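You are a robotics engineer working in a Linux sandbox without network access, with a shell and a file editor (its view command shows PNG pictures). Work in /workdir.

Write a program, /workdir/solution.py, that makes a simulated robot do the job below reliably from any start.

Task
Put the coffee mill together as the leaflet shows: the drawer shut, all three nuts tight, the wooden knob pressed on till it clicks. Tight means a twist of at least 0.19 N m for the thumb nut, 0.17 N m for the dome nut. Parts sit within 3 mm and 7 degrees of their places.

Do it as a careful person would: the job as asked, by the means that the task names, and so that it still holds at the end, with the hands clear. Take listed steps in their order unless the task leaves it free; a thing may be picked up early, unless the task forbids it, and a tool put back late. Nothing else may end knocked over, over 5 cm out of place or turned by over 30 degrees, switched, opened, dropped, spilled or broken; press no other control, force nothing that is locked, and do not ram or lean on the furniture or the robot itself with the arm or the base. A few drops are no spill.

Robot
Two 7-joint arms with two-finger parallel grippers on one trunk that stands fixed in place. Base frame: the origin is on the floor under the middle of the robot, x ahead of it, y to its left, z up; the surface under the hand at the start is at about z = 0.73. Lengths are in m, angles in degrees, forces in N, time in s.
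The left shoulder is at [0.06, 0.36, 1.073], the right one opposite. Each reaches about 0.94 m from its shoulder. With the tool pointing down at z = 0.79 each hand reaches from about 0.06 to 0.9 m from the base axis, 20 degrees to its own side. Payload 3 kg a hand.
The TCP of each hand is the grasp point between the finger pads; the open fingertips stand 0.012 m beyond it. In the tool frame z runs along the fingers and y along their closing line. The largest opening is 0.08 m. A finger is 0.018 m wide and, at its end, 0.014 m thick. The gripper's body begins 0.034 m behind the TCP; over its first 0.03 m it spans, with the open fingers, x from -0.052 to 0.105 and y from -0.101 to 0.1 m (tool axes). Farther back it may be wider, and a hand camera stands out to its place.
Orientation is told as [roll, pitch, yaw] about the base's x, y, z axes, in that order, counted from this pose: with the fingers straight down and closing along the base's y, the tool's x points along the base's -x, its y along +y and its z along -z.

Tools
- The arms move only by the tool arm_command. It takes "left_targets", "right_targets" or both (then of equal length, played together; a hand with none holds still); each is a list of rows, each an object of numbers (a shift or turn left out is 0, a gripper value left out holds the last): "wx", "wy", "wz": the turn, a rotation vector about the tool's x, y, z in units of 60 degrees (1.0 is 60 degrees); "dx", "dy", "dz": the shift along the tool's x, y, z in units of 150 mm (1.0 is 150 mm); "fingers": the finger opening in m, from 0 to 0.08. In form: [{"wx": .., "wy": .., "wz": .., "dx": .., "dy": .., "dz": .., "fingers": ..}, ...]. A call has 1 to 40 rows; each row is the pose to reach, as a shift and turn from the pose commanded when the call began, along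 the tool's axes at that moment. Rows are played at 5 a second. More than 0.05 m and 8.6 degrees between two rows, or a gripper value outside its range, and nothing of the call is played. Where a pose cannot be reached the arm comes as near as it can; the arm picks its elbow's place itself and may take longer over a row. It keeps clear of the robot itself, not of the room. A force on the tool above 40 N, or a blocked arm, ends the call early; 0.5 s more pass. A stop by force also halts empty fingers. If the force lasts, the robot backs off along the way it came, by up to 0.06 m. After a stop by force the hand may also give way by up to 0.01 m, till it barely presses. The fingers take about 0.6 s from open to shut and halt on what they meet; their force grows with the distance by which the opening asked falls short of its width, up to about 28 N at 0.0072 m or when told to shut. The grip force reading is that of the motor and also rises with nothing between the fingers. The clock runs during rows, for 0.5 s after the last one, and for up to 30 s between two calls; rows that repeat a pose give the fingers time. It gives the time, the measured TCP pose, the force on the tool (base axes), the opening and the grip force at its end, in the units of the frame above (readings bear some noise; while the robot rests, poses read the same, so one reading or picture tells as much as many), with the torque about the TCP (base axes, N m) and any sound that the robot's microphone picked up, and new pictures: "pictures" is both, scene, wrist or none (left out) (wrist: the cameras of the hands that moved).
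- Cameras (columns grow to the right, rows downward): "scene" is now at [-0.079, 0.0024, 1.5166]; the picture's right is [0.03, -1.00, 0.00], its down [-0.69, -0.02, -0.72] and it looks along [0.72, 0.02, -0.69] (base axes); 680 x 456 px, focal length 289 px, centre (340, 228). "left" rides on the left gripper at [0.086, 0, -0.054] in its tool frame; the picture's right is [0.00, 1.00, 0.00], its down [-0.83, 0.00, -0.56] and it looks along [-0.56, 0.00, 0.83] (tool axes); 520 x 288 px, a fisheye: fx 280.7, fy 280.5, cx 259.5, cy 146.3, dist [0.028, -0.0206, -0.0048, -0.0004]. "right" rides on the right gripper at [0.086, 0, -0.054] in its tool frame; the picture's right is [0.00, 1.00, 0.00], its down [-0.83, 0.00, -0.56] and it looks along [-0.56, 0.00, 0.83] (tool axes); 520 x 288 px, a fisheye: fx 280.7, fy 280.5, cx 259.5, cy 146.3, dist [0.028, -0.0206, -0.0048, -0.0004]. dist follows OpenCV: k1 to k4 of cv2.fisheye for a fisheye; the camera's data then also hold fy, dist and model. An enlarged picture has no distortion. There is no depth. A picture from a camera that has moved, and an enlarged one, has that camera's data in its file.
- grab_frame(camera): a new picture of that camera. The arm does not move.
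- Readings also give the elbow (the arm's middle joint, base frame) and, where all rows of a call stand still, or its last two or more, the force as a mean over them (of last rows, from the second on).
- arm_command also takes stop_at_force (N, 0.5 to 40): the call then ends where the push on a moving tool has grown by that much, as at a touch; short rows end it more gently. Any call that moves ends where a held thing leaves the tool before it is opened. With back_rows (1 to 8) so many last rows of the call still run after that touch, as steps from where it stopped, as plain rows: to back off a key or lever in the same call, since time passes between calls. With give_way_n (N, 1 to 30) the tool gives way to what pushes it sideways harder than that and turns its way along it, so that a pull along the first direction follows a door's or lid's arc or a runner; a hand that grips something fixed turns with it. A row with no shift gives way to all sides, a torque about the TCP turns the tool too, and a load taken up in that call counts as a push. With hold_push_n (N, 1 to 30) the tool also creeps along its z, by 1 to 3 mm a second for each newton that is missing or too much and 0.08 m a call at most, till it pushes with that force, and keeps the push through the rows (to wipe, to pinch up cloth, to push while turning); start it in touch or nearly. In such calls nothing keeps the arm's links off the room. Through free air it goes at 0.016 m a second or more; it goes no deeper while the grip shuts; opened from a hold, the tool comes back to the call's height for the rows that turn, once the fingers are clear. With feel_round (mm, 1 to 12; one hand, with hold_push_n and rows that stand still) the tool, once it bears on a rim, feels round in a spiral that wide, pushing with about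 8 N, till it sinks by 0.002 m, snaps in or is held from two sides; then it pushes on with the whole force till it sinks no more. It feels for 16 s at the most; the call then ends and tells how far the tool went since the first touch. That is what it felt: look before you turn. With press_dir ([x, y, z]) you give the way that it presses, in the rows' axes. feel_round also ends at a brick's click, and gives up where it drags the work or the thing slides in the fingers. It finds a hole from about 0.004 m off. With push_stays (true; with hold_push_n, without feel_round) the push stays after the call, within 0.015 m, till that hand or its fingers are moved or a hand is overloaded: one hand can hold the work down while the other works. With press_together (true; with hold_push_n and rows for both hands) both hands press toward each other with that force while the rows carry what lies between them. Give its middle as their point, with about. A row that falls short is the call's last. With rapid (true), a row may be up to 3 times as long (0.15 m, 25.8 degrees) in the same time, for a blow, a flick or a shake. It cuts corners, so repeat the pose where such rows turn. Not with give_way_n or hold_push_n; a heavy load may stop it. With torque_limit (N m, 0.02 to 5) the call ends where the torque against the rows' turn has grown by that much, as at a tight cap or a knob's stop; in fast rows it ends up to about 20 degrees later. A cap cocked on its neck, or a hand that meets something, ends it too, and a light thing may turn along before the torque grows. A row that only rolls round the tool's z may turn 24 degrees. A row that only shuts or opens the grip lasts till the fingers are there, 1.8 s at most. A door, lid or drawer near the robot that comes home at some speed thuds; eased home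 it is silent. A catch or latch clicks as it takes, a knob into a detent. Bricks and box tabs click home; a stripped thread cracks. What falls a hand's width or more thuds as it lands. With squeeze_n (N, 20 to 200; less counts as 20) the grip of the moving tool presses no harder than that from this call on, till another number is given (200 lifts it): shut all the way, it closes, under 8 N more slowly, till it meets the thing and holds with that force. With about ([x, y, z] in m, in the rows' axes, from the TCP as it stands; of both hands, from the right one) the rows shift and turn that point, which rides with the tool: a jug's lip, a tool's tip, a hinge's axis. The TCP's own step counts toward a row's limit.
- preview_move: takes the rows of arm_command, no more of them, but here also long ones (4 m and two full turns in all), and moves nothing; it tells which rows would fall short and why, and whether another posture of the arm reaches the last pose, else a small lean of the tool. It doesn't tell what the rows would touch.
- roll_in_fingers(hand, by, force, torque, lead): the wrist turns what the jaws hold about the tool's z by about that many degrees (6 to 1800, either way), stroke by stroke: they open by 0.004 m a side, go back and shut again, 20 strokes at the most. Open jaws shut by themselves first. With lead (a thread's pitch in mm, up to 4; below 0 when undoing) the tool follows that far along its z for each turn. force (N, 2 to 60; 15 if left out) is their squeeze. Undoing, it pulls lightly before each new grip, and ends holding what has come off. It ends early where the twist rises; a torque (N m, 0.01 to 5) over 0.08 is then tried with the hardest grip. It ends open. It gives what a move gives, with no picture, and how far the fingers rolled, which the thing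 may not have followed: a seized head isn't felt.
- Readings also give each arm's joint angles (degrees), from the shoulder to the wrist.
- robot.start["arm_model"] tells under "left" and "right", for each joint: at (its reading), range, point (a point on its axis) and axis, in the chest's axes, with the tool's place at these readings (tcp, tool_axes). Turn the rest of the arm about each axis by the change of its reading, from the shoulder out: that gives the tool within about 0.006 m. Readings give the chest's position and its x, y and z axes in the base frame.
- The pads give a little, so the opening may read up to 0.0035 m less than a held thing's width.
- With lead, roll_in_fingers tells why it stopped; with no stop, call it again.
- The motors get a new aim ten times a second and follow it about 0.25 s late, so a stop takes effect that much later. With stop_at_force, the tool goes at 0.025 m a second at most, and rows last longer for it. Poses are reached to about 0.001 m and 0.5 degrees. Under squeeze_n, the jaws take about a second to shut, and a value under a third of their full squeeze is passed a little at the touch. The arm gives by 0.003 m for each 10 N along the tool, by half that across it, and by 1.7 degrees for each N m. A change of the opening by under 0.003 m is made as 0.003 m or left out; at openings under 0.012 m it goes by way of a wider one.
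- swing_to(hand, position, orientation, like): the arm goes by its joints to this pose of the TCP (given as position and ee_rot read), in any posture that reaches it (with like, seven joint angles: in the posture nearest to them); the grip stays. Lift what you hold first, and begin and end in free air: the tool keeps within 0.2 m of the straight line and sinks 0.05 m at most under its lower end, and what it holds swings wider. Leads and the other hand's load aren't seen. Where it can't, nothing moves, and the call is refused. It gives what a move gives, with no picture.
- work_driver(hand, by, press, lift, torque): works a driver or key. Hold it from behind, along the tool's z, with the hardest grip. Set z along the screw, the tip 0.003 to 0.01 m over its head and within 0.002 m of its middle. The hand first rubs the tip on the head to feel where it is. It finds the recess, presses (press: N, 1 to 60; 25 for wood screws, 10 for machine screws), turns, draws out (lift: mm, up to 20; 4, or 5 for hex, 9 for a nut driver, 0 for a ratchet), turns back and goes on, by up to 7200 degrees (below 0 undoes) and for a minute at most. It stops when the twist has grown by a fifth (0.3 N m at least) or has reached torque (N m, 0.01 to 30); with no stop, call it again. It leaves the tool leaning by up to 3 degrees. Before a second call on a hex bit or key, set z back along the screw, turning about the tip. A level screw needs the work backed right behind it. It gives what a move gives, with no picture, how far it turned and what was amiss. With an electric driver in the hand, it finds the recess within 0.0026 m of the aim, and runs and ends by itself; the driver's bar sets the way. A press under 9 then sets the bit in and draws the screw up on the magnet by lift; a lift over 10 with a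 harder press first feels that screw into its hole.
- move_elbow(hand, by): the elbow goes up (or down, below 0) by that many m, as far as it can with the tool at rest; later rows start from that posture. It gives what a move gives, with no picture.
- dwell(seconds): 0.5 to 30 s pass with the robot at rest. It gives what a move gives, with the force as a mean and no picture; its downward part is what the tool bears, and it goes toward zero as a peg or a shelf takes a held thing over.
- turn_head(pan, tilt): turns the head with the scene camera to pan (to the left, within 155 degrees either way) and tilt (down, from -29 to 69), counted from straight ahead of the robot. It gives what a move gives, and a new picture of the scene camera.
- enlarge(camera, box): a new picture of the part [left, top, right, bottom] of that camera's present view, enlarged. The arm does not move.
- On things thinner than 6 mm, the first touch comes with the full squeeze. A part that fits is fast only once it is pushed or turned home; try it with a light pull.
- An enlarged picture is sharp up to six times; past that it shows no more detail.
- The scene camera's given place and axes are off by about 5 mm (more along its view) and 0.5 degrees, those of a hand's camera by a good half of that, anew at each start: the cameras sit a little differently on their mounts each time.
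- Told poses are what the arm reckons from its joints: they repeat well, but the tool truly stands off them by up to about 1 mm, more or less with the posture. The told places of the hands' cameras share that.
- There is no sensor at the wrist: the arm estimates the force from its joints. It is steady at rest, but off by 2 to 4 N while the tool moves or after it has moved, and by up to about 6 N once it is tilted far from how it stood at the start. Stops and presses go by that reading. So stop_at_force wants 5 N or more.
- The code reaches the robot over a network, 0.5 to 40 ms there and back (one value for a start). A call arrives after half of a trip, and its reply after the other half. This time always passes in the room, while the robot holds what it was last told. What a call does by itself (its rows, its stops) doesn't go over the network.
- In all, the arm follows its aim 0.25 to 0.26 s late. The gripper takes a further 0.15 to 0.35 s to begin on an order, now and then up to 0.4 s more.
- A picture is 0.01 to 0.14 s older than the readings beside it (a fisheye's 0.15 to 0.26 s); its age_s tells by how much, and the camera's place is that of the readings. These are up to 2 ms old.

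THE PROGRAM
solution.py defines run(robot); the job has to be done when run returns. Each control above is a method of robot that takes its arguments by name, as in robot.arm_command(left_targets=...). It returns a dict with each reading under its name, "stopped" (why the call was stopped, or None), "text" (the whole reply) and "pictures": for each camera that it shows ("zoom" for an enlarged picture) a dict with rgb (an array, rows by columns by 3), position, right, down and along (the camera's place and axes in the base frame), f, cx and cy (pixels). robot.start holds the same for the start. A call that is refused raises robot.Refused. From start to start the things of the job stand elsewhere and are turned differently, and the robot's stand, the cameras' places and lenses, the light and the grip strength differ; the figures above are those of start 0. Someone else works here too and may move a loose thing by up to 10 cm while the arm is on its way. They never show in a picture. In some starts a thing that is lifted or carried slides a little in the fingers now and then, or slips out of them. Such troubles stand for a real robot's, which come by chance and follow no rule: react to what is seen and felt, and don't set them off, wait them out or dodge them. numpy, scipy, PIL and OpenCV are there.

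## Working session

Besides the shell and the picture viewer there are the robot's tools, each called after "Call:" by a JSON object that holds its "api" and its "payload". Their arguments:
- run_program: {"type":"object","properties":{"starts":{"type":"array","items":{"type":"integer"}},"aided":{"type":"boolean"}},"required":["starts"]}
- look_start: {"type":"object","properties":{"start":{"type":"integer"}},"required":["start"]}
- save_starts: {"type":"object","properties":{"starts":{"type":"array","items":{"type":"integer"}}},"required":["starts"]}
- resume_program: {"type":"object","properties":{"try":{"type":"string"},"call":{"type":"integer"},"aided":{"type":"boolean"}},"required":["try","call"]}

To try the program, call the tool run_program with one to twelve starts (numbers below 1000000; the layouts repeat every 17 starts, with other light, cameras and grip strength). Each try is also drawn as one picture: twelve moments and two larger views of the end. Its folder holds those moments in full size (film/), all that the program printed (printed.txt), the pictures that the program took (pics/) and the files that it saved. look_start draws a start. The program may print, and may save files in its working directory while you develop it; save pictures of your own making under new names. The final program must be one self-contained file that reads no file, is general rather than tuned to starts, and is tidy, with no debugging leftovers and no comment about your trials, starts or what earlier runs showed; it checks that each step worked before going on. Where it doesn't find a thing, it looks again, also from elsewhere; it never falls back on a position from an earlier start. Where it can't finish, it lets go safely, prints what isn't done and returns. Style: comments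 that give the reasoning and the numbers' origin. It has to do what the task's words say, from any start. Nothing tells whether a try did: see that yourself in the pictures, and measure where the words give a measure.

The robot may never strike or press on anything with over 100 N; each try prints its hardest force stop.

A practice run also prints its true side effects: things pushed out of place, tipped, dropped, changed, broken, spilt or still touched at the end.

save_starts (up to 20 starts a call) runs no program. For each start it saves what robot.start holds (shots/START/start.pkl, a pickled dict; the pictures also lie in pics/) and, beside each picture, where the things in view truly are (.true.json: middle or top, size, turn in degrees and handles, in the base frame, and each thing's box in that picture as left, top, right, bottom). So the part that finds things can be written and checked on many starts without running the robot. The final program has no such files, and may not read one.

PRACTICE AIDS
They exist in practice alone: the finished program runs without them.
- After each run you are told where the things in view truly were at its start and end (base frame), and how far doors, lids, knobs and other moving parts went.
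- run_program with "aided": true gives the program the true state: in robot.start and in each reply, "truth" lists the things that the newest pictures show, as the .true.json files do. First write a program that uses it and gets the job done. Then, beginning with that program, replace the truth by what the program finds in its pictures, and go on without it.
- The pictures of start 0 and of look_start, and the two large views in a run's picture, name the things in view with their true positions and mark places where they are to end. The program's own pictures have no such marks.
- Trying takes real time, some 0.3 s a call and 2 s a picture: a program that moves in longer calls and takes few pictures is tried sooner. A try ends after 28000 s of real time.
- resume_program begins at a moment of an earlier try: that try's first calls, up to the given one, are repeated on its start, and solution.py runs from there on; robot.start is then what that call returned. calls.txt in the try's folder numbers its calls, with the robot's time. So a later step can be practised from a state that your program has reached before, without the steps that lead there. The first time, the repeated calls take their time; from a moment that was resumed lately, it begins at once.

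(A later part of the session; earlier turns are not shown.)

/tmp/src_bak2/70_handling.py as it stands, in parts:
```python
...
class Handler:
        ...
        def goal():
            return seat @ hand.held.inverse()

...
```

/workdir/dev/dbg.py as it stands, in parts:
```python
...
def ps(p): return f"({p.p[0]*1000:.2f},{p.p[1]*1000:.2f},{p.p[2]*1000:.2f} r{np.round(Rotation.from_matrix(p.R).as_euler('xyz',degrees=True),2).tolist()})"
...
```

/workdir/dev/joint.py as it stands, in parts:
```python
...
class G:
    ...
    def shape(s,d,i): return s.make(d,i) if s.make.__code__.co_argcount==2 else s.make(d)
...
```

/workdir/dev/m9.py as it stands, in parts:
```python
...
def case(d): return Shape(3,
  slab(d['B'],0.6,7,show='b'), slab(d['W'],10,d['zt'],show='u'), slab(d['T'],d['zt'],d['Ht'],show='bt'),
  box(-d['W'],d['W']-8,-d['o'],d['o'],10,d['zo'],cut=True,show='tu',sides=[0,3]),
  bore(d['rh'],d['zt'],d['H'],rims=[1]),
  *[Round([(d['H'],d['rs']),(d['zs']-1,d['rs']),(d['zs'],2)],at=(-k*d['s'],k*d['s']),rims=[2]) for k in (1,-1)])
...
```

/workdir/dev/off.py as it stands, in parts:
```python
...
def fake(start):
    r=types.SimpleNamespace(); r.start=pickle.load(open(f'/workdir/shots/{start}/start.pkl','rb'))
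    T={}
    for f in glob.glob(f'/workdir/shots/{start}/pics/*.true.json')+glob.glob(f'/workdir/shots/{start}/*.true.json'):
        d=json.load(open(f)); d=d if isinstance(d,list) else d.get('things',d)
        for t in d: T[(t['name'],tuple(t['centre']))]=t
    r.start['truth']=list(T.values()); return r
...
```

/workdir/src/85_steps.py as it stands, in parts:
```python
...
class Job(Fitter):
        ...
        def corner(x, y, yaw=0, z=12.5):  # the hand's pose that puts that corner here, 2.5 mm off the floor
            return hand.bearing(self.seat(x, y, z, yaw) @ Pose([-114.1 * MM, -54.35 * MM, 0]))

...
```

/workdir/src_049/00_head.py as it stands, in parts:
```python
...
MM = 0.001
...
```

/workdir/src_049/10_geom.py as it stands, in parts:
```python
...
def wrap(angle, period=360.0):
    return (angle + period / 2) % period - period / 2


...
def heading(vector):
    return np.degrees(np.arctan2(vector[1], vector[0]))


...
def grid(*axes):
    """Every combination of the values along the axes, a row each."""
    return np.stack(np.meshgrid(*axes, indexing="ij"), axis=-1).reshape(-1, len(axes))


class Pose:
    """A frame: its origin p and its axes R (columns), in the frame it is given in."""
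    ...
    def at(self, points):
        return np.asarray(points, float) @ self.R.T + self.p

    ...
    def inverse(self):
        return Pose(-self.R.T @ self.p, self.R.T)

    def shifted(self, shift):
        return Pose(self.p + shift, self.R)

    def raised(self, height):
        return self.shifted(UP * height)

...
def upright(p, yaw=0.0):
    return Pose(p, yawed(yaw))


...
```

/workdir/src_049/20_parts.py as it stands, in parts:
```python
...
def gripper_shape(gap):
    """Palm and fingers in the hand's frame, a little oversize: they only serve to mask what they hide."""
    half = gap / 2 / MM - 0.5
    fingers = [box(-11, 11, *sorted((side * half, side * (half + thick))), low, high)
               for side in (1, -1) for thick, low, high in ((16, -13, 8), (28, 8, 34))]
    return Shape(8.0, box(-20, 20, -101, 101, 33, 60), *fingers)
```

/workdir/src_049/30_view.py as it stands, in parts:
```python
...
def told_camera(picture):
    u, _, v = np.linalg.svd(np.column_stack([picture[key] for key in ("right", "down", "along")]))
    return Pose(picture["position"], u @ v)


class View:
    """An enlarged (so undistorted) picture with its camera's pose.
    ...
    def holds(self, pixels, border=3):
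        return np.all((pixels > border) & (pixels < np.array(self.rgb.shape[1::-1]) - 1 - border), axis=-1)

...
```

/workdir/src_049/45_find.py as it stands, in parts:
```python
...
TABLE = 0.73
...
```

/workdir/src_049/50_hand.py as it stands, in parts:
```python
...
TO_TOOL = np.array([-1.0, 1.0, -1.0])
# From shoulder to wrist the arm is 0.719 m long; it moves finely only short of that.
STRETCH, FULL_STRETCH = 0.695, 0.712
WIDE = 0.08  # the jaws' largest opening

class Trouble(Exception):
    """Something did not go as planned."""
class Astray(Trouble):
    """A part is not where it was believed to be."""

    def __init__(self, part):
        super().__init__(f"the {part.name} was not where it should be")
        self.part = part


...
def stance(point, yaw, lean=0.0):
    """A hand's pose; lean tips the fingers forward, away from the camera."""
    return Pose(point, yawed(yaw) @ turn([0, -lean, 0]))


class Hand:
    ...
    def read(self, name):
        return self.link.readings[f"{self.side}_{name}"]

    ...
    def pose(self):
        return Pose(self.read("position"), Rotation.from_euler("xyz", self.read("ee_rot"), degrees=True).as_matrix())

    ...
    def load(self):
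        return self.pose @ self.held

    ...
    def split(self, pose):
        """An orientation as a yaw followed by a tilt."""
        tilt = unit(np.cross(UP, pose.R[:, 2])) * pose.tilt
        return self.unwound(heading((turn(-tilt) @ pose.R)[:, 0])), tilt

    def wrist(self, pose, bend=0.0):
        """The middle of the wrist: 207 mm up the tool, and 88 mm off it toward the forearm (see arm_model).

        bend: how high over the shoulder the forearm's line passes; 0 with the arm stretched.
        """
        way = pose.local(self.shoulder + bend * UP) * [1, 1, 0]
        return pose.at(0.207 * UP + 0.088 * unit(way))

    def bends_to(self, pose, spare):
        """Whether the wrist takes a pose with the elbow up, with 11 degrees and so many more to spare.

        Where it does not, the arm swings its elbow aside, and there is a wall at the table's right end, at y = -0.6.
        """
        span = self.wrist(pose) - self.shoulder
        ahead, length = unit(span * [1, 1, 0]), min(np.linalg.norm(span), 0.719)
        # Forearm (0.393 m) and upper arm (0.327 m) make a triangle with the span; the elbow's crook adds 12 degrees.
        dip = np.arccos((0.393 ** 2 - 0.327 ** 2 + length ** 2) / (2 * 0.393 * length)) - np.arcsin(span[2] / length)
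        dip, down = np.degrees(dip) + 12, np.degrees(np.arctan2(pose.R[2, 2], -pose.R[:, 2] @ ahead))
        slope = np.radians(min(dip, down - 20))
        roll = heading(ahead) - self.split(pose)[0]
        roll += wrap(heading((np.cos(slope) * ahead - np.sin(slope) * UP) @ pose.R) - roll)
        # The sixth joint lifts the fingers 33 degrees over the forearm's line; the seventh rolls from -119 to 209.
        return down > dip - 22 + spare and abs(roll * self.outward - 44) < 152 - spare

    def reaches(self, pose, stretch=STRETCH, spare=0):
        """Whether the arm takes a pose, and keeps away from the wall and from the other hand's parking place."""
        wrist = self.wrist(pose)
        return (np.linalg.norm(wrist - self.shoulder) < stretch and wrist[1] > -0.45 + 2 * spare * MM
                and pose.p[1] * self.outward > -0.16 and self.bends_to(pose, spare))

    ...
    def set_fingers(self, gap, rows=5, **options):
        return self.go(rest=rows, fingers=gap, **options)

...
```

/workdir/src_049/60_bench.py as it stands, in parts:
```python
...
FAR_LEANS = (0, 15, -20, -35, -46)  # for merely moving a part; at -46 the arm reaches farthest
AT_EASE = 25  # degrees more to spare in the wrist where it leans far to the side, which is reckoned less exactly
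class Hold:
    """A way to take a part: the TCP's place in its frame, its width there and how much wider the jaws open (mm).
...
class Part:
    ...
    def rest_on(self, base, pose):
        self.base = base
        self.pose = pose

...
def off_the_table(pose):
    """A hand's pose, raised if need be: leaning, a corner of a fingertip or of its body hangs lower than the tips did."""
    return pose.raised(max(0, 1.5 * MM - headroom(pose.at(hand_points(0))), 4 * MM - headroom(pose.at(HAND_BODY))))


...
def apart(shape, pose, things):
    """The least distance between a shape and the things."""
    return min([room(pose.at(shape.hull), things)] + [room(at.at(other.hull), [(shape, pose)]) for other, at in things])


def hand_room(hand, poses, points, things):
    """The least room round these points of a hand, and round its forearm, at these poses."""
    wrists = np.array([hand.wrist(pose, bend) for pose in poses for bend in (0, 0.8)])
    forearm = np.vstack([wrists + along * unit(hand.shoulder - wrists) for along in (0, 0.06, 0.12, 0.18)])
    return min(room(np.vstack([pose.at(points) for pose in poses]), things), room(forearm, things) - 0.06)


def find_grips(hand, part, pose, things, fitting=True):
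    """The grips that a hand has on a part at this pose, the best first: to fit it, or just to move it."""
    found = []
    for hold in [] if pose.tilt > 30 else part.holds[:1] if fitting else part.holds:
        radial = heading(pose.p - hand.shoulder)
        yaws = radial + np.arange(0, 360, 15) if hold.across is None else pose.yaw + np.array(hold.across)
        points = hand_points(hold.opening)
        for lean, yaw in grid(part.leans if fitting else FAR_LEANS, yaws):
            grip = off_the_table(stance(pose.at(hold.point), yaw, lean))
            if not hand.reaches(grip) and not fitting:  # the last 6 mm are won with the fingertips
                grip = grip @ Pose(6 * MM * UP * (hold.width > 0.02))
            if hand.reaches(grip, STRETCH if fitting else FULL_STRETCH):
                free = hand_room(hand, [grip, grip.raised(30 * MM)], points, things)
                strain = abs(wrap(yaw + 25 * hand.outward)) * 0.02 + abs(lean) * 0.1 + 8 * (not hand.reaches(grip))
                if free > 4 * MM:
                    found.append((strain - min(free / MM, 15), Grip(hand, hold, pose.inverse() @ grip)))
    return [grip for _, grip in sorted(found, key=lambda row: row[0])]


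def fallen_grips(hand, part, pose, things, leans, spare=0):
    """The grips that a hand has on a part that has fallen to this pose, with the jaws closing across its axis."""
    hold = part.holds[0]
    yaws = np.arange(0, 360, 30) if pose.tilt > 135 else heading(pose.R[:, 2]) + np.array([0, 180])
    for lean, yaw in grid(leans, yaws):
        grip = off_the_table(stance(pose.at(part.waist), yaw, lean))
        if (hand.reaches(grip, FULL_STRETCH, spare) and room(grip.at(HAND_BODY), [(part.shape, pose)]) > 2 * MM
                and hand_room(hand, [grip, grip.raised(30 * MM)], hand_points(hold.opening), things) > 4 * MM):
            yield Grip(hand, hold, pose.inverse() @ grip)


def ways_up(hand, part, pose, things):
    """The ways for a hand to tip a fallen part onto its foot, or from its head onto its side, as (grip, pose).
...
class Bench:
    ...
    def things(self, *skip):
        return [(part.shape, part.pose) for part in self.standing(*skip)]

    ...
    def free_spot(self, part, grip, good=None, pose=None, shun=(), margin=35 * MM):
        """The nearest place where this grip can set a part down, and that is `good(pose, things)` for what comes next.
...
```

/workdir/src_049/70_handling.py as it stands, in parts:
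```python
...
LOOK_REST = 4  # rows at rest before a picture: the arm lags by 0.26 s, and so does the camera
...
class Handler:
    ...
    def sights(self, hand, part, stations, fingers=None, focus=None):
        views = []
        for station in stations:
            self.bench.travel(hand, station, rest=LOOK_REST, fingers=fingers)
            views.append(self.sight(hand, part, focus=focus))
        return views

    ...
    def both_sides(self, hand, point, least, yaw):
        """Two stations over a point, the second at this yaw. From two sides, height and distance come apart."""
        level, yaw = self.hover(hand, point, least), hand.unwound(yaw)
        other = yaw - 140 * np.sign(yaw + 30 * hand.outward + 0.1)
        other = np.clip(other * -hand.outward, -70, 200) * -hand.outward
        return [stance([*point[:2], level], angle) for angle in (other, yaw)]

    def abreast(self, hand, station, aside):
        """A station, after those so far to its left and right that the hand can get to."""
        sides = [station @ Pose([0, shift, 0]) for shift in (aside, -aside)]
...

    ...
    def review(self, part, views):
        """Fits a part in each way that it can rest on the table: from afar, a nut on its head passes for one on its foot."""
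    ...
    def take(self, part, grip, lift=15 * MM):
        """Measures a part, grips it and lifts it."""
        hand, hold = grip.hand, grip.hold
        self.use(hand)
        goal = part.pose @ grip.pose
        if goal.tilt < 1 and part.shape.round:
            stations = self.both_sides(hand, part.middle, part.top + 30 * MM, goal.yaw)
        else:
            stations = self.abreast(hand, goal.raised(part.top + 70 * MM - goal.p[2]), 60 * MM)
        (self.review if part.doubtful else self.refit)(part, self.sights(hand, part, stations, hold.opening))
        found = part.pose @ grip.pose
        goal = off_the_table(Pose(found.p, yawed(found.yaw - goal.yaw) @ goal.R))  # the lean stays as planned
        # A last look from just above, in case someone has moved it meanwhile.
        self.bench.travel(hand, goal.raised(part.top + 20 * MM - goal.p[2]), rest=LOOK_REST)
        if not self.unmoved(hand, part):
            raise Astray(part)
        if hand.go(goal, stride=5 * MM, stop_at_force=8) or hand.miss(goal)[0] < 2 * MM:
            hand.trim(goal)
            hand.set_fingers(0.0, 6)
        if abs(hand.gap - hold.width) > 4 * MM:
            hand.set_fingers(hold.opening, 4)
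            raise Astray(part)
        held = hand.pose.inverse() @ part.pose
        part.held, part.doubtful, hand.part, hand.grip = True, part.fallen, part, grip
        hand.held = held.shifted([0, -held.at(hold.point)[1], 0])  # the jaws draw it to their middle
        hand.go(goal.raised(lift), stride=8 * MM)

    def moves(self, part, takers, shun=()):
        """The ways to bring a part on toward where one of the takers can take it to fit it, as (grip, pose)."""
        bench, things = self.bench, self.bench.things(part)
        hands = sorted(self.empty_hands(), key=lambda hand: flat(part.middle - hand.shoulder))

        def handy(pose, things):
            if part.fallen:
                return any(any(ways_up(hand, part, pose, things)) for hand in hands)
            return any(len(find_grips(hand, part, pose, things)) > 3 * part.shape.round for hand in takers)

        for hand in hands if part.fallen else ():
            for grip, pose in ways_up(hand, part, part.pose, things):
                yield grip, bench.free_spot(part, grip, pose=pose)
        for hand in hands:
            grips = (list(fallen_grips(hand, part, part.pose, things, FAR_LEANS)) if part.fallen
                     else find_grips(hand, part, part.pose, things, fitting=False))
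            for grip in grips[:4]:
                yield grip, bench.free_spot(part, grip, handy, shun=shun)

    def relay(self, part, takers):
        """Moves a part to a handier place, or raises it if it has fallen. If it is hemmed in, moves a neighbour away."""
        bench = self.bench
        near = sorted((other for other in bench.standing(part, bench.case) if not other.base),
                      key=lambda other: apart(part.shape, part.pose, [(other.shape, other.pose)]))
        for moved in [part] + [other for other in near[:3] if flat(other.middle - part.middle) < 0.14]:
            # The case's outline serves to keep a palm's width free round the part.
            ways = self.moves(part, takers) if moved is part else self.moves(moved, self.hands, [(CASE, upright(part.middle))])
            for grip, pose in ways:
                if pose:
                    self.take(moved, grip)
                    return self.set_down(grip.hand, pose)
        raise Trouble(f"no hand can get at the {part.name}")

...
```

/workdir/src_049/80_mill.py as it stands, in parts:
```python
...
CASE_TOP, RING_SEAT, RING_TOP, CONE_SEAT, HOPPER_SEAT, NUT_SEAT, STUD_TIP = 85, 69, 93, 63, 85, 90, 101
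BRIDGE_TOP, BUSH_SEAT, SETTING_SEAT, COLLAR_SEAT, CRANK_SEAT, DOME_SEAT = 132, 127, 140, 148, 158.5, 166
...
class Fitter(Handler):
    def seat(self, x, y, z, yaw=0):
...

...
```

View /workdir/pics/sheet.png

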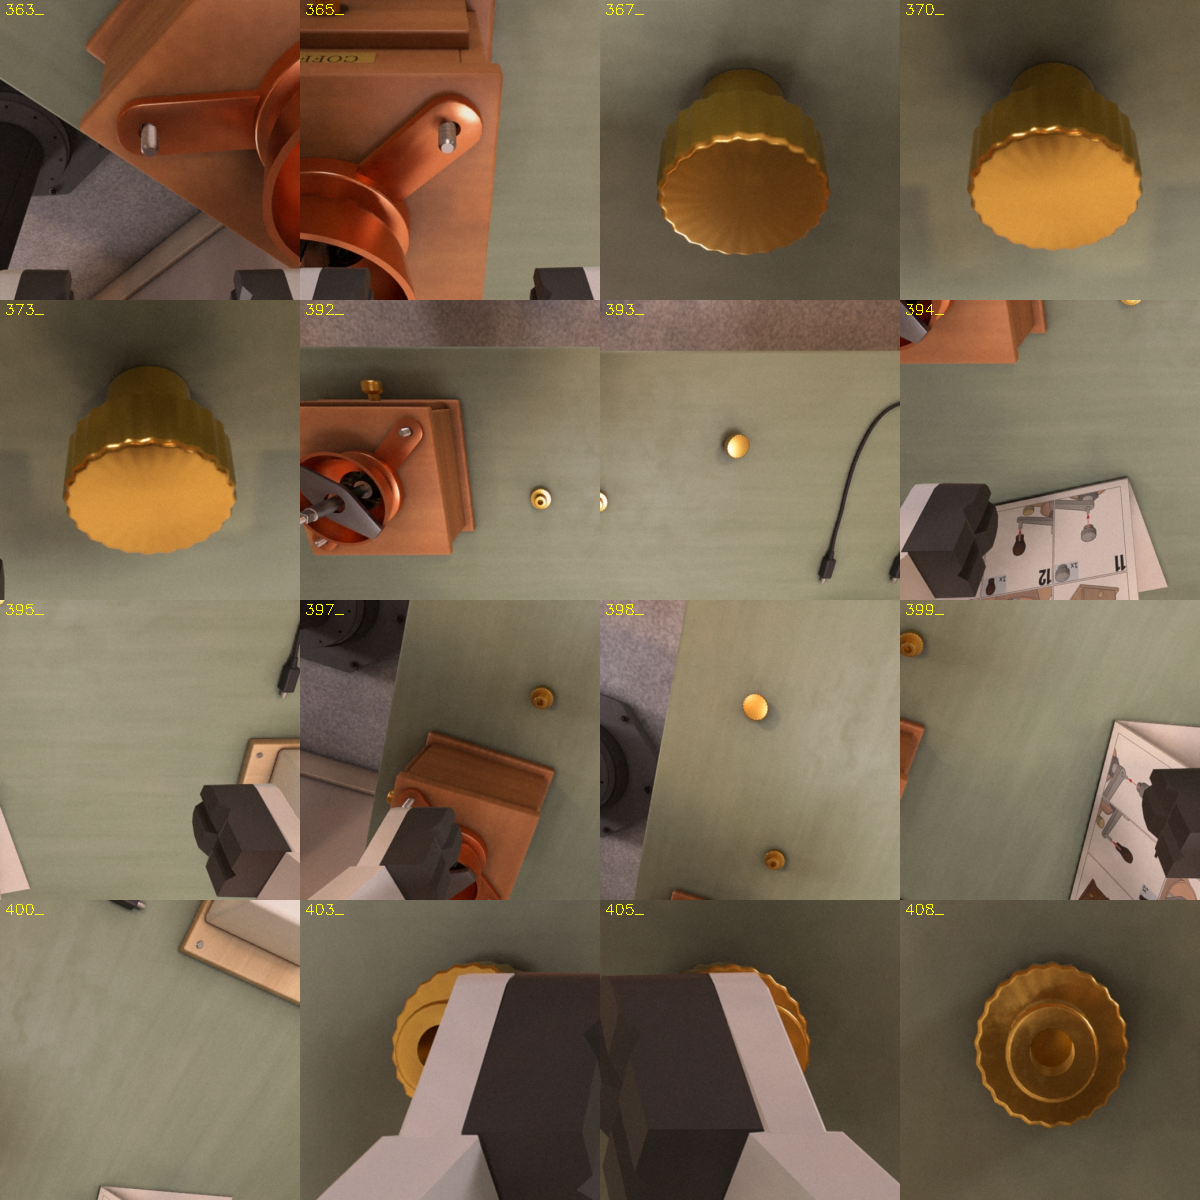

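```bash
cd /workdir; ls shots | tr '\n' ' '; cat > dev/r1.py <<'E'
exec(open('/workdir/dev/off.py').read())
J=Job(fake(0)); B=J.bench
def setup(case,yaw,loose):
    for p in B.parts: p.base=None; p.place=None; p.lost=True; p.done=False
    B.case.pose=upright([*case,TABLE],yaw); B.case.lost=False; B.case.done=True; B.site=upright([*case,TABLE])
    seats={B.drawer:(-65,0,10,0),B.ring_burr:(0,0,RING_SEAT,0),B.cone_burr:(0,0,CONE_SEAT,0),B.hopper:(0,0,HOPPER_SEAT,45),B.thumb_nuts[0]:(-50,50,90,0),B.thumb_nuts[1]:(50,-50,90,0),B.bush:(0,0,BUSH_SEAT,0),B.setting_ring:(0,0,SETTING_SEAT,0),B.collar:(0,0,COLLAR_SEAT,0),B.crank:(0,0,CRANK_SEAT,0),B.dome_nut:(0,0,DOME_SEAT,0)}
    for p in B.parts[1:]:
        p.lost=False
        if p in loose: p.pose=loose[p]
        else: p.rest_on(B.case,J.seat(*seats[p])); p.done=True
U=lambda x,y,a=0:upright([x,y,TABLE],a)
if __name__=='__main__':
    n=B.thumb_nuts[0]
    setup((0.653,0.03),0,{n:U(.686,.186)@n.rests[3],B.thumb_nuts[1]:U(.622,.34),B.bush:U(.671,-.171),B.setting_ring:U(.587,-.127),B.collar:U(.736,-.339),B.crank:U(.785,-.155),B.dome_nut:U(.858,-.317),B.knob:U(.849,-.263)})
    print(ps(n.pose),n.pose.tilt)
    th=B.things(n)
    for h in J.hands:
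        print(h.side,len(list(fallen_grips(h,n,n.pose,th,FAR_LEANS))),len(list(fallen_grips(h,n,n.pose,th,(-50,-42,-30),AT_EASE))),len(list(ways_up(h,n,n.pose,th))))
    t=time.process_time()
    for g,p in J.moves(n,[J.left]):
        print(g.hand.side,ps(n.pose@g.pose),p and ps(p),time.process_time()-t)
        if p: break
    setup((0.651,0.093),-9,{B.knob:U(.927,-.17)})
    k=B.knob; th=B.things(k)
    for h in J.hands: print(h.side,len(find_grips(h,k,k.pose,th)),len(find_grips(h,k,k.pose,th,False)),len(find_grips(h,k,k.pose,[],False)))
E
python3 dev/r1.py
```

```text
0 1 10 11 12 13 14 15 16 2 3 4 5 6 7 8 9 (686.00,186.00,751.70 r[180.0, 0.0, 180.0]) 180.0
left 18 8 2
right 0 0 0
left (686.00,186.00,746.87 r[-0.0, 50.0, 60.0]) (687.23,210.32,752.46 r[101.51, 29.5, 20.73]) 0.005411208000000056
left 0 0 0
right 0 2 2
```

```bash
cd /workdir; cat > dev/r2.py <<'E'
exec(open('/workdir/dev/r1.py').read().split("if __name__")[0])
k=B.knob; h=J.right
for dx in (-3,0,1,2,3,5,8):
    setup((0.651,0.093),-9,{k:U(.927+dx*MM,-.17)}); th=B.things(k)
    G=find_grips(h,k,k.pose,th,False)
    print(dx,len(G),[(ps(k.pose@g.pose),round(np.linalg.norm(h.wrist(k.pose@g.pose)-h.shoulder),4)) for g in G[:2]],[p and ps(p) for g,p in J.moves(k,[h])][:2])
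E
python3 dev/r2.py; grep -h "knob" runs/04*_start{0,17}/printed.txt | grep -v "^   T" | cut -c1-150 | head -20; python3 - <<'E'
import glob,json
for s in range(17):
    T={}
    for f in glob.glob(f'/workdir/shots/{s}/pics/*.true.json')+glob.glob(f'/workdir/shots/{s}/*.true.json'):
        d=json.load(open(f)); d=d if isinstance(d,list) else d.get('things',d)
        for t in d: T[(t['name'],tuple(t['centre']))]=t
    far=sorted(((((c[0]-.06)**2+(abs(c[1])-.36)**2)**.5,n,c[:2]) for (n,c) in T if 'black' not in n),reverse=True)[:2]
    print(s,[(round(a,3),b,c) for a,b,c in far])
E
```

```text
-3 2 [('(919.69,-169.80,764.17 r[0.0, 46.0, 177.4])', np.float64(0.7091)), ('(919.78,-170.93,764.17 r[0.0, 46.0, -167.6])', np.float64(0.7081))] ['(770.00,-180.00,730.00 r[0.0, 0.0, -45.0])', '(770.00,-180.00,730.00 r[0.0, 0.0, -45.0])']
0 2 [('(922.69,-169.80,764.17 r[0.0, 46.0, 177.36])', np.float64(0.7119)), ('(922.78,-170.92,764.17 r[0.0, 46.0, -167.64])', np.float64(0.7109))] ['(770.00,-180.00,730.00 r[0.0, 0.0, -45.0])', '(770.00,-180.00,730.00 r[0.0, 0.0, -45.0])']
1 1 [('(923.78,-170.92,764.17 r[0.0, 46.0, -167.65])', np.float64(0.7118))] ['(770.00,-180.00,730.00 r[0.0, 0.0, -45.0])']
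2 0 [] []
3 0 [] []
5 0 [] []
8 0 [] []
  survey t15 ['dome nut 6 tilt 0', 'wooden knob 6 tilt 0']
#14 pressing the knob on
  take wooden knob right t1845 (923.77,-170.97,764.17 r[0.0, 46.0, -167.66])
  fit[181] knob (928.00,-169.03,730.31 r[0.0, 0.0, 0.0]) d[1.02, 1.02, 0.31] sup[0.85, 0.84, 0.84]
  fit[182] knob (928.00,-169.03,730.31 r[0.0, 0.0, -0.0]) d[0.02, 1.02, 0.31] sup[0.87, 0.84, 0.84]
  fit[183] knob (927.98,-168.89,730.82 r[0.0, 0.0, -0.0]) d[-0.02, 0.14, 0.52] sup[0.98]
  load[184] wooden knob seen d [6.63, -0.07, 9.97] [0.1, -23.81, 0.33] [0.97, 0.97, 0.99, 0.99, 0.99] across 12.87   gap 0.0264
  lowered wooden knob: -0.08 above, F [0.9, -0.6, 2.7]
  take wooden knob right t1890 (770.44,-180.33,760.00 r[0.0, 0.0, 29.19])
  fit[189] knob (769.73,-179.86,729.63 r[0.0, 0.0, -44.86]) d[0.29, 0.48, -0.37] sup[0.7, 0.67]
  fit[190] knob (769.73,-179.86,729.64 r[0.0, 0.0, -44.86]) d[-0.72, 0.47, -0.36] sup[0.72, 0.67]
  fit[191] knob (769.18,-180.59,730.62 r[0.0, 0.0, -44.86]) d[-0.54, -0.73, 0.99] sup[0.91]
  load[193] wooden knob seen d [-0.25, -0.6, 0.28] [-0.85, -2.12, -0.12] [0.79, 0.82, 0.78, 0.67, 0.77] across 1.04   gap 0.0264
  lowered wooden knob: -2.15 above, F [-0.9, 1.7, -0.5]
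  fit[198] knob (647.61,0.33,896.51 r[0.0, 0.0, 0.0]) d[-1.01, -0.59, 0.99] sup[0.85]
0 [(0.888, 'wooden knob', (0.927, -0.17)), (0.79, 'mill case', (0.783, -0.041))]
1 [(0.852, 'dome nut', (0.912, -0.351)), (0.823, 'wooden knob', (0.878, -0.272))]
2 [(0.839, 'mill case', (0.823, -0.011)), (0.767, 'copper hopper', (0.818, 0.242))]
3 [(1.016, 'leaflet', (1.019, 0.025)), (0.848, 'wooden knob', (0.887, -0.171))]
4 [(0.799, 'copper hopper', (0.841, 0.193)), (0.789, 'mill case', (0.766, 0.008))]
5 [(0.841, 'wooden knob', (0.895, -0.26)), (0.785, 'copper hopper', (0.824, 0.18))]
6 [(0.835, 'copper hopper', (0.882, 0.216)), (0.782, 'mill case', (0.765, -0.021))]
7 [(0.824, 'wooden knob', (0.879, -0.27)), (0.793, 'dome nut', (0.852, -0.327))]
8 [(0.856, 'wooden knob', (0.899, -0.19)), (0.793, 'dome nut', (0.853, -0.345))]
9 [(0.832, 'wooden knob', (0.873, -0.184)), (0.786, 'copper hopper', (0.823, 0.173))]
10 [(0.799, 'mill case', (0.783, -0.021)), (0.797, 'copper hopper', (0.846, 0.23))]
11 [(0.799, 'dome nut', (0.858, -0.316)), (0.795, 'wooden knob', (0.849, -0.263))]
12 [(0.855, 'crank', (0.88, -0.117)), (0.794, 'brass bush', (0.821, -0.134))]
13 [(0.853, 'wooden knob', (0.875, -0.109)), (0.821, 'copper hopper', (0.868, 0.214))]
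14 [(0.835, 'wooden knob', (0.868, -0.148)), (0.788, 'dome nut', (0.848, -0.349))]
15 [(0.857, 'wooden knob', (0.902, -0.199)), (0.804, 'mill case', (0.785, 0.012))]
16 [(0.809, 'copper hopper', (0.852, 0.197)), (0.804, 'wooden knob', (0.857, -0.254))]
```

Call:
{"api": "save_starts", "payload": {"starts": [130]}}

```text
shots/130: start.pkl, pics/000_scene.true.json, pics/000_right.true.json, pics/000_left.true.json
```

```bash
cd /workdir; cat src/10_geom.py | sed -n 1,110p; cat src/40_fit.py
```

```text
# ------------------------------------------------------------------ geometry

def turn(vector):
    """Rotation matrix of a rotation vector in degrees."""
    return Rotation.from_rotvec(np.asarray(vector, float), degrees=True).as_matrix()


def yawed(angle):
    return turn(UP * angle)


def turn_vector(matrix):
    return Rotation.from_matrix(matrix).as_rotvec(degrees=True)


def wrap(angle, period=360.0):
    return (angle + period / 2) % period - period / 2


def unit(vector):
    return vector / np.maximum(np.linalg.norm(vector, axis=-1, keepdims=True), 1e-12)


def heading(vector):
    return np.degrees(np.arctan2(vector[1], vector[0]))


def flat(vector):
    """Length of a vector as seen from above."""
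    return float(np.hypot(vector[0], vector[1]))


def grid(*axes):
    """Every combination of the values along the axes, a row each."""
    return np.stack(np.meshgrid(*axes, indexing="ij"), axis=-1).reshape(-1, len(axes))


class Pose:
    """A frame: its origin p and its axes R (columns), in the frame it is given in."""

    def __init__(self, p=(0, 0, 0), R=None):
        self.p = np.array(p, float)
        self.R = np.eye(3) if R is None else np.array(R, float)

    def __matmul__(self, other):
        return Pose(self.at(other.p), self.R @ other.R)

    def at(self, points):
        return np.asarray(points, float) @ self.R.T + self.p

    def local(self, points):
        return (np.asarray(points, float) - self.p) @ self.R

    def inverse(self):
        return Pose(-self.R.T @ self.p, self.R.T)

    def shifted(self, shift):
        return Pose(self.p + shift, self.R)

    def raised(self, height):
        return self.shifted(UP * height)

    def nudged(self, change):
        """Shifted by change[:3] and turned about its origin by change[3:] degrees."""
        return Pose(self.p + change[:3], turn(change[3:]) @ self.R)

    def swung(self, vector, pivot):
        """Turned about the point pivot."""
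        R = turn(vector)
        return Pose(pivot + R @ (self.p - pivot), R @ self.R)

    @property
    def yaw(self):
        return heading(self.R[:, 0])

    @property
    def tilt(self):
        return float(np.degrees(np.arccos(np.clip(self.R[2, 2], -1, 1))))


def upright(p, yaw=0.0):
    return Pose(p, yawed(yaw))


# -------------------------------------------------------------- solid models
# A part is a list of simple bodies, added or cut away in turn, in mm. They give
# the edges that a camera should see and tell which of them are hidden.

SKIN = 0.2  # mm; a ray that only grazes a body is not hidden by it


def block_distance(aside, above):
    """From points to a block, given how far they lie beyond its sides and its ends; below 0 inside it."""
    return np.hypot(np.maximum(aside, 0), np.maximum(above, 0)) + np.minimum(np.maximum(aside, above), 0)


class Round:
    """A turned body: rows of (z, radius), from the bottom up.

    rims: the rows that show as sharp circles (all if None).
    """

    def __init__(self, rows, at=(0, 0), rims=None, cut=False, frame=None, outline=True):
        self.z, self.r = np.array(rows, float).T
        self.rims = range(len(rows)) if rims is None else rims
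        self.cut, self.outline = cut, outline and not cut
        self.frame = frame or Pose([at[0], at[1], 0])



# ------------------------------------------------------------- fitting models

class Fit:
    """pose: where the shape is; support: in each view, the share of its edges found there."""

    def __init__(self, pose, support, mount):
        self.pose, self.support, self.mount = pose, support, mount
        # A true fit finds 0.7 to 0.95 of the edges, less in glare or grain; a false one 0.15 to 0.3.
        self.sure = min(support) > 0.4 and np.mean(support) > 0.5


def fit_shape(views, shape, pose, spread, reach, mount_spread=(0,) * 6):
    """Moves a shape till its edges lie on those of the pictures.

    spread: how far the pose may be off (x, y, z in mm, three turns in degrees; 0 holds it).
    reach: mm within which edges are first sought; it narrows to 0.4 mm.
    mount_spread: the same for the camera on its mount, which is then fitted too.
    """
    spread = np.r_[spread, mount_spread].astype(float)
    cameras = [view.camera for view in views]
    moved, mount, support = np.zeros(12), Pose(), [0.0] * len(views)
    rounds = int(np.ceil(np.log(max(reach, 0.4) / 0.4) / np.log(1.5)))
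    for reach in [reach, *np.geomspace(reach, 0.4, rounds + 1)]:
        slopes, gaps, weights, owners = [], [], [], []
        for k, view in enumerate(views):
            view.camera = cameras[k] @ mount
            points, pixels, normals = view.outline(shape, pose)
            if len(points) < 8:
                continue
            points = pose.at(points)
            seen = view.camera.local(points)
            scale = view.f / seen[:, 2] * MM
            fine = scale.mean()
            offset, strength = view.find_edges(pixels, normals, max(reach * fine, 2.5), reach * fine / 6)
            # How far each edge point goes along its normal for each mm or degree of change.
            pull = np.c_[normals, -np.sum(normals * seen[:, :2], axis=1) / seen[:, 2]]
            push = pull @ view.camera.R.T
            slopes.append(np.c_[push, np.radians(np.cross((points - pose.p) / MM, push)),
                                -pull, -np.radians(np.cross(seen / MM, pull))])
            gaps.append(offset / scale)
            # Grain makes edges up to 0.015 strong. A picture counts as 30 points good to a pixel.
            weights.append(np.clip((strength - 0.015) / 0.08, 0, 1) * min(1, 30 / len(points)) * min(fine, 16) ** 2)
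            owners.append(np.c_[np.full(len(points), k), strength, np.maximum(0.3, 1.5 / scale)])
        if not slopes:
            break
        slopes, gaps, weights = np.vstack(slopes) * spread, np.concatenate(gaps), np.concatenate(weights)
        step = np.zeros(12)
        for _ in range(8):
            trust = weights / (1 + ((slopes @ step - gaps) / max(0.12, reach / 4)) ** 2)
            step = np.linalg.solve(slopes.T @ (slopes * trust[:, None]) + np.eye(12), slopes.T @ (trust * gaps) - moved)
        moved += step
        change = step * spread * np.tile([MM, MM, MM, 1, 1, 1], 2)
        pose, mount = pose.nudged(change[:6]), mount @ Pose().nudged(change[6:])
        owner, strength, near = np.vstack(owners).T
        found = (abs(slopes @ step - gaps) < near) & (strength > 0.025)
        support = [float(found[owner == k].mean()) if (owner == k).any() else 0.0 for k in range(len(views))]
    for view, camera in zip(views, cameras):
        view.camera = camera
    return Fit(pose, support, mount)


def best_of(fits, views, shape):
    """The fit that finds the most edges.

    The arm's reckoning is up to 1 mm off, differently in each posture, and a fit then clings to one
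    of its views. If the others fit much better by themselves, the mean of the views is taken.
    """
    fit = max(fits, key=lambda fit: sum(fit.support))
    if max(fit.support) > 0.7 and min(fit.support) < 0.65:
        alone = [fit_shape([view], shape, fit.pose, (0.5, 0.5, 0, 0, 0, 0), 1) for view in views]
        support = [each.support[0] for each in alone]
        if min(support) > min(fit.support) + 0.15:
            return Fit(Pose(np.mean([each.pose.p for each in alone], axis=0), fit.pose.R), support, fit.mount)
    return fit


def best_fit(views, shape, guesses, shifts, spread, reach=3, tries=1):
    """Fits a shape from those of the guesses, each with that one of the shifts, at which it lies best on edges."""
    scores = np.array([sum(view.match(shape, pose, shifts, 0.4 * reach * MM) for view in views) for pose in guesses])
    starts = [guesses[k].shifted(shifts[scores[k].argmax()]) for k in np.argsort(-scores.max(axis=1))[:tries]]
    return best_of([fit_shape(views, shape, start, spread, reach) for start in starts], views, shape)


def fit_mount(views, shape, pose):
    """Fits a shape that stands on the table, and with it the camera's place on its mount, which may be 10 mm off."""
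    steps = np.arange(-18, 19, 2) * MM
    guesses = [pose.swung(UP * angle, pose.at(shape.middle)) for angle in ([0] if shape.round else [-2, 0, 2])]
    fits = [best_fit([view], shape, guesses, grid(steps, steps, steps), (3, 3, 3, 0, 0, 2), 4) for view in views]
    # The shape's own error is the same in all views in the base's axes, the camera's in the camera's.
    shares = np.array([np.c_[np.eye(3)[:, :2], view.camera.R] for view in views])
    shifts = np.array([fit.pose.p - pose.p for fit in fits])
    trust = np.array([fit.support for fit in fits]) ** 2
    for _ in range(5):
        errors = np.linalg.lstsq(np.vstack(shares * trust[..., None]), np.concatenate(shifts * trust), rcond=None)[0]
        trust = 1 / np.hypot(1, np.linalg.norm(shares @ errors - shifts, axis=1, keepdims=True) / MM)
    rough = Pose(-errors[2:])
    for view in views:
        view.camera = view.camera @ rough
    start = upright(pose.p + [*errors[:2], 0], fits[trust.argmax()].pose.yaw)
    fit = fit_shape(views, shape, start, (4, 4, 0, 0.1, 0.1, 3), 3, (3, 3, 4, 0.4, 0.4, 0.4))
    return Fit(fit.pose, fit.support, rough @ fit.mount)
```

```bash
cd /workdir; cat > dev/r3.py <<'E'
exec(open('/workdir/dev/r1.py').read().split("if __name__")[0].replace('fake(0)','fake(130)'))
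n=B.thumb_nuts[0]; h=J.left
def zoom(k,gap,mount=Pose()):
    f=f'/workdir/runs/053_start130/pics/{k:03d}_zoom.json'; j=json.load(open(f)); j['rgb']=cv2.imread(f[:-4]+'png')[...,::-1].copy()
    hand=told_camera(j)@h.told_eye.inverse(); print(k,ps(hand))
    return View(j,told_camera(j)@mount,[(gripper_shape(gap),hand)])
setup((0.653,0.03),0,{n:U(.686,.186)@n.rests[3],B.thumb_nuts[1]:U(.622,.34),B.bush:U(.671,-.171),B.setting_ring:U(.587,-.127),B.collar:U(.736,-.339),B.crank:U(.785,-.155),B.dome_nut:U(.858,-.317),B.knob:U(.849,-.263)})
V=[zoom(k,0.04) for k in (403,405,408)]
VERB[0]=1
for r in n.rests:
    n.pose=U(.686,.186,60)@r.shifted(-r.at(n.shape.middle)*[1,1,0])
    try: J.review(n,V); print('ok')
    except Trouble as e: print(e)
    print('->',ps(n.pose),n.pose.tilt)
    print([(g.hand.side,ps(n.pose@g.pose),p and ps(p)) for g,p in J.moves(n,[h])][:3])
    break
E
python3 dev/r3.py
```

```text
403 (634.44,215.66,822.23 r[-0.14, 49.92, 59.92])
405 (738.36,155.86,821.83 r[-0.16, 49.92, 59.93])
408 (685.92,185.65,821.72 r[-0.13, 49.93, 59.93])
  fit[1] thumb (686.99,189.15,730.00 r[0.0, 0.0, 60.0]) d[0.99, 0.15, 0.0] sup[0.38, 0.47, 0.69]
  fit[2] thumb (697.40,183.47,736.74 r[0.26, 74.57, 146.11]) d[1.78, -1.34, 0.71] sup[0.76, 0.49, 0.55]
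  fit[3] thumb (699.02,186.54,733.53 r[3.43, 64.29, -179.34]) d[0.15, -1.82, -2.5] sup[0.58, 0.49, 0.53]
  fit[4] thumb (697.39,183.34,736.74 r[0.26, 74.57, 146.11]) d[-0.01, -0.13, 0.0] sup[0.82]
  fit[5] thumb (697.42,183.56,736.74 r[0.26, 74.57, 146.11]) d[0.02, 0.09, 0.0] sup[0.48]
  fit[6] thumb (697.31,183.79,736.74 r[0.26, 74.57, 146.11]) d[-0.09, 0.32, 0.0] sup[0.51]
  fit[7] thumb (675.36,193.34,740.57 r[179.89, 80.56, 167.51]) d[-0.16, 0.04, -1.53] sup[0.67, 0.57, 0.58]
  fit[8] thumb (675.36,193.34,740.60 r[179.68, 80.68, 167.46]) d[0.04, 0.95, -1.5] sup[0.7, 0.62, 0.57]
  fit[9] thumb (675.39,193.39,740.60 r[179.68, 80.68, 167.46]) d[0.04, 0.05, 0.0] sup[0.7]
  fit[10] thumb (675.37,193.24,740.60 r[179.68, 80.68, 167.46]) d[0.01, -0.1, 0.0] sup[0.6]
  fit[11] thumb (675.55,193.13,740.60 r[179.68, 80.68, 167.46]) d[0.2, -0.21, 0.0] sup[0.56]
  fit[12] thumb (684.95,190.90,751.70 r[180.0, 0.0, 60.0]) d[0.45, 0.4, 0.0] sup[0.0, 0.65, 0.69]
the thumb nut does not rest as it seemed to
-> (675.36,193.34,740.60 r[179.68, 80.68, 167.46]) 99.32216517134921
[]
```

```bash
cd /workdir; cp -r src src_053; python3 - <<'E'
def sub(p,*pairs):
    s=open(p).read()
    for a,b in pairs:
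        assert s.count(a)==1,(p,a); s=s.replace(a,b)
    open(p,'w').write(s)
sub('src/50_hand.py',
('''STRETCH, FULL_STRETCH = 0.695, 0.712
''','''STRETCH, FULL_STRETCH, ARM = 0.695, 0.712, 0.719
'''),
('''# From shoulder to wrist the arm is 0.719 m long; it moves finely only short of that.''',
 '''# From shoulder to wrist (see arm_model): how far the arm moves finely, how far it moves freely, and its length.'''),
('''min(np.linalg.norm(span), 0.719)''','''min(np.linalg.norm(span), ARM)'''),
('''    """A part is not where it was believed to be."""

    def __init__(self, part):
        super().__init__(f"the {part.name} was not where it should be")
''','''    """A part may not be where it was believed to be, and has to be looked for."""

    def __init__(self, part, why="was not where it should be"):
        super().__init__(f"the {part.name} {why}")
'''),
('''    def reaches(self, pose, stretch=STRETCH, spare=0):
        """Whether the arm takes a pose, and keeps away from the wall and from the other hand's parking place."""
        wrist = self.wrist(pose)
        return (np.linalg.norm(wrist - self.shoulder) < stretch and wrist[1] > -0.45 + 2 * spare * MM
''','''    def span(self, pose):
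        return np.linalg.norm(self.wrist(pose) - self.shoulder)

    def reaches(self, pose, stretch=STRETCH, spare=0):
        """Whether the arm takes a pose, and keeps away from the wall and from the other hand's parking place."""
        return (self.span(pose) < stretch and self.wrist(pose)[1] > -0.45 + 2 * spare * MM
'''))
sub('src/60_bench.py',
('''            if hand.reaches(grip, STRETCH if fitting else FULL_STRETCH):
                free = hand_room(hand, [grip, grip.raised(30 * MM)], points, things)
                strain = abs(wrap(yaw + 25 * hand.outward)) * 0.02 + abs(lean) * 0.1 + 8 * (not hand.reaches(grip))
''','''            if hand.reaches(grip, STRETCH if fitting else ARM):
                free = hand_room(hand, [grip, grip.raised(30 * MM)], points, things)
                strain = abs(wrap(yaw + 25 * hand.outward)) * 0.02 + abs(lean) * 0.1 + 8 * (not hand.reaches(grip))
                strain += 10 * max(0, hand.span(grip) - FULL_STRETCH) / MM  # a straight arm is the last resort
'''),
('''def fallen_grips(hand, part, pose, things, leans, spare=0):
    """The grips that a hand has on a part that has fallen to this pose, with the jaws closing across its axis."""
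    hold = part.holds[0]
    yaws = np.arange(0, 360, 30) if pose.tilt > 135 else heading(pose.R[:, 2]) + np.array([0, 180])
    for lean, yaw in grid(leans, yaws):
        grip = off_the_table(stance(pose.at(part.waist), yaw, lean))
''','''def fallen_grips(hand, part, pose, things, leans, spare=0, askew=0):
    """The grips that a hand has on a part that has fallen to this pose, with the jaws closing across its axis.

    askew: they close by so many degrees otherwise, just to get a short part out of a corner. It turns as they shut.
    """
    hold, point = part.holds[0], part.waist
    if askew:
        hold, point = Hold(part.shape.middle / MM, 2 * part.shape.radius / MM, 10), part.shape.middle
    yaws = np.arange(0, 360, 30) if pose.tilt > 135 else heading(pose.R[:, 2]) + np.array([0, 180])
    for lean, yaw in grid(leans, yaws + askew) if hold.opening < WIDE else ():
        grip = off_the_table(stance(pose.at(point), yaw, lean))
'''))
sub('src/70_handling.py',
('''        if goal.tilt < 1 and part.shape.round:
            stations = self.both_sides(hand, part.middle, part.top + 30 * MM, goal.yaw)
        else:
            stations = self.abreast(hand, goal.raised(part.top + 70 * MM - goal.p[2]), 60 * MM)
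        (self.review if part.doubtful else self.refit)(part, self.sights(hand, part, stations, hold.opening))
''','''        over, gap = goal.raised(part.top + 70 * MM - goal.p[2]), hold.opening
        if not part.shape.round:
            stations = self.abreast(hand, over, 60 * MM)
        elif goal.tilt < 1:
            stations = self.both_sides(hand, part.middle, part.top + 30 * MM, goal.yaw)
        else:  # a leaning hand sees a small part only between its fingers
            stations, gap = self.abreast(hand, over, 40 * MM), WIDE
        (self.review if part.doubtful else self.refit)(part, self.sights(hand, part, stations, gap))
'''),
('''goal.raised(part.top + 20 * MM - goal.p[2]), rest=LOOK_REST)
''','''goal.raised(part.top + 20 * MM - goal.p[2]), rest=LOOK_REST, fingers=hold.opening)
'''),
('''        if abs(hand.gap - hold.width) > 4 * MM:
            hand.set_fingers(hold.opening, 4)
            raise Astray(part)
        held''','''        if not (3 * MM if part.fallen else hold.width - 4 * MM) < hand.gap < hold.width + 4 * MM:
            hand.set_fingers(hold.opening, 4)
            raise Astray(part)
        held'''),
('''                yield grip, bench.free_spot(part, grip, handy, shun=shun)
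''','''                yield grip, bench.free_spot(part, grip, handy, shun=shun)
        for askew in (90, 20, -20, 70, -70, 45, -45) if part.fallen else ():
            for hand in hands:
                for grip in fallen_grips(hand, part, part.pose, things, FAR_LEANS, askew=askew):
                    yield grip, bench.free_spot(part, grip, handy, shun=shun)
'''),
('''        raise Trouble(f"no hand can get at the {part.name}")''','''        raise Astray(part, "seems to lie where no hand can get at it")'''))
E
python3 dev/r2.py | cut -c1-260
cat > dev/r4.py <<'E'
exec(open('/workdir/dev/r1.py').read().split("if __name__")[0])
rng=np.random.default_rng(1); import collections
C=collections.Counter(); worst=0
for trial in range(int(sys.argv[1])):
    part=[B.thumb_nuts[0],B.thumb_nuts[1],B.bush,B.collar,B.dome_nut,B.knob][trial%6]; i=B.parts.index(part); left=part in B.thumb_nuts
    std={B.thumb_nuts[0]:U(.72,.24),B.thumb_nuts[1]:U(.622,.34),B.bush:U(.671,-.171),B.setting_ring:U(.587,-.127),B.collar:U(.736,-.339),B.crank:U(.785,-.155),B.dome_nut:U(.858,-.317),B.knob:U(.849,-.263)}
    loose={p:v for p,v in std.items() if B.parts.index(p)>=i}
    rest=part.rests[rng.integers(len(part.rests))]; d=rng.uniform(0.095,0.19); x=rng.uniform(0.57,0.78)
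    loose[part]=U(x,0.03+d*(1 if left else -1),rng.uniform(0,360))@rest.shifted(-rest.at(part.shape.middle)*[1,1,0])
    setup((0.653,0.03),0 if left else -10,loose)
    if apart(part.shape,part.pose,B.things(part))<1*MM: continue
    h=J.left if left else J.right; t=time.process_time(); how='none'
    if find_grips(h,part,part.pose,B.things(part)): how='direct'
    else:
        for g,p in J.moves(part,[h]):
            if p: how='askew' if g.hold is not part.holds[0] else 'plain'; break
    t=time.process_time()-t; worst=max(worst,t); C[how]+=1
    if how=='none' or t>5: print(how,part.name,f'x {x:.3f} d {d:.3f} tilt {rest.tilt:.0f} axis {heading(part.pose.R[:,2]):.0f} {t:.1f}s')
print(C,worst)
E
python3 dev/r4.py 150
```

```text
-3 5 [('(919.69,-169.80,764.17 r[0.0, 46.0, 177.4])', np.float64(0.7091)), ('(919.78,-170.93,764.17 r[0.0, 46.0, -167.6])', np.float64(0.7081))] ['(770.00,-180.00,730.00 r[0.0, 0.0, -45.0])', '(770.00,-180.00,730.00 r[0.0, 0.0, -45.0])']
0 4 [('(922.69,-169.80,764.17 r[0.0, 46.0, 177.36])', np.float64(0.7119)), ('(922.78,-170.92,764.17 r[0.0, 46.0, -167.64])', np.float64(0.7109))] ['(770.00,-180.00,730.00 r[0.0, 0.0, -45.0])', '(770.00,-180.00,730.00 r[0.0, 0.0, -45.0])']
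1 3 [('(923.78,-170.92,764.17 r[0.0, 46.0, -167.65])', np.float64(0.7118)), ('(923.69,-169.80,764.17 r[0.0, 46.0, 177.35])', np.float64(0.7128))] ['(770.00,-180.00,730.00 r[0.0, 0.0, -45.0])', '(770.00,-180.00,730.00 r[0.0, 0.0, -45.0])']
2 2 [('(924.78,-170.92,764.17 r[0.0, 46.0, -167.67])', np.float64(0.7127)), ('(924.69,-169.80,764.17 r[0.0, 46.0, 177.33])', np.float64(0.7138))] ['(770.00,-180.00,730.00 r[0.0, 0.0, -45.0])', '(770.00,-180.00,730.00 r[0.0, 0.0, -45.0])']
3 2 [('(925.78,-170.92,764.17 r[0.0, 46.0, -167.68])', np.float64(0.7137)), ('(925.69,-169.80,764.17 r[0.0, 46.0, 177.32])', np.float64(0.7147))] ['(770.00,-180.00,730.00 r[0.0, 0.0, -45.0])', '(770.00,-180.00,730.00 r[0.0, 0.0, -45.0])']
5 2 [('(927.78,-170.92,764.17 r[0.0, 46.0, -167.71])', np.float64(0.7155)), ('(927.69,-169.80,764.17 r[0.0, 46.0, 177.29])', np.float64(0.7166))] ['(770.00,-180.00,730.00 r[0.0, 0.0, -45.0])', '(770.00,-180.00,730.00 r[0.0, 0.0, -45.0])']
8 1 [('(930.78,-170.92,764.17 r[0.0, 46.0, -167.75])', np.float64(0.7183))] ['(770.00,-180.00,730.00 r[0.0, 0.0, -45.0])']
none wooden knob x 0.625 d 0.114 tilt 0 axis 0 0.5s
none dome nut x 0.681 d 0.099 tilt 151 axis 165 1.6s
none brass bush x 0.674 d 0.097 tilt 90 axis -10 0.2s
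none steel collar x 0.696 d 0.104 tilt 90 axis 94 0.3s
none wooden knob x 0.651 d 0.108 tilt 0 axis 0 0.5s
none dome nut x 0.651 d 0.100 tilt 180 axis -158 1.9s
none wooden knob x 0.629 d 0.120 tilt 0 axis 0 0.5s
none dome nut x 0.614 d 0.104 tilt 61 axis -3 0.3s
none wooden knob x 0.653 d 0.105 tilt 82 axis 49 0.2s
none dome nut x 0.649 d 0.104 tilt 90 axis 164 0.3s
none wooden knob x 0.659 d 0.108 tilt 0 axis 0 0.5s
Counter({'plain': 84, 'direct': 29, 'askew': 20, 'none': 11}) 1.8603742230000009
```

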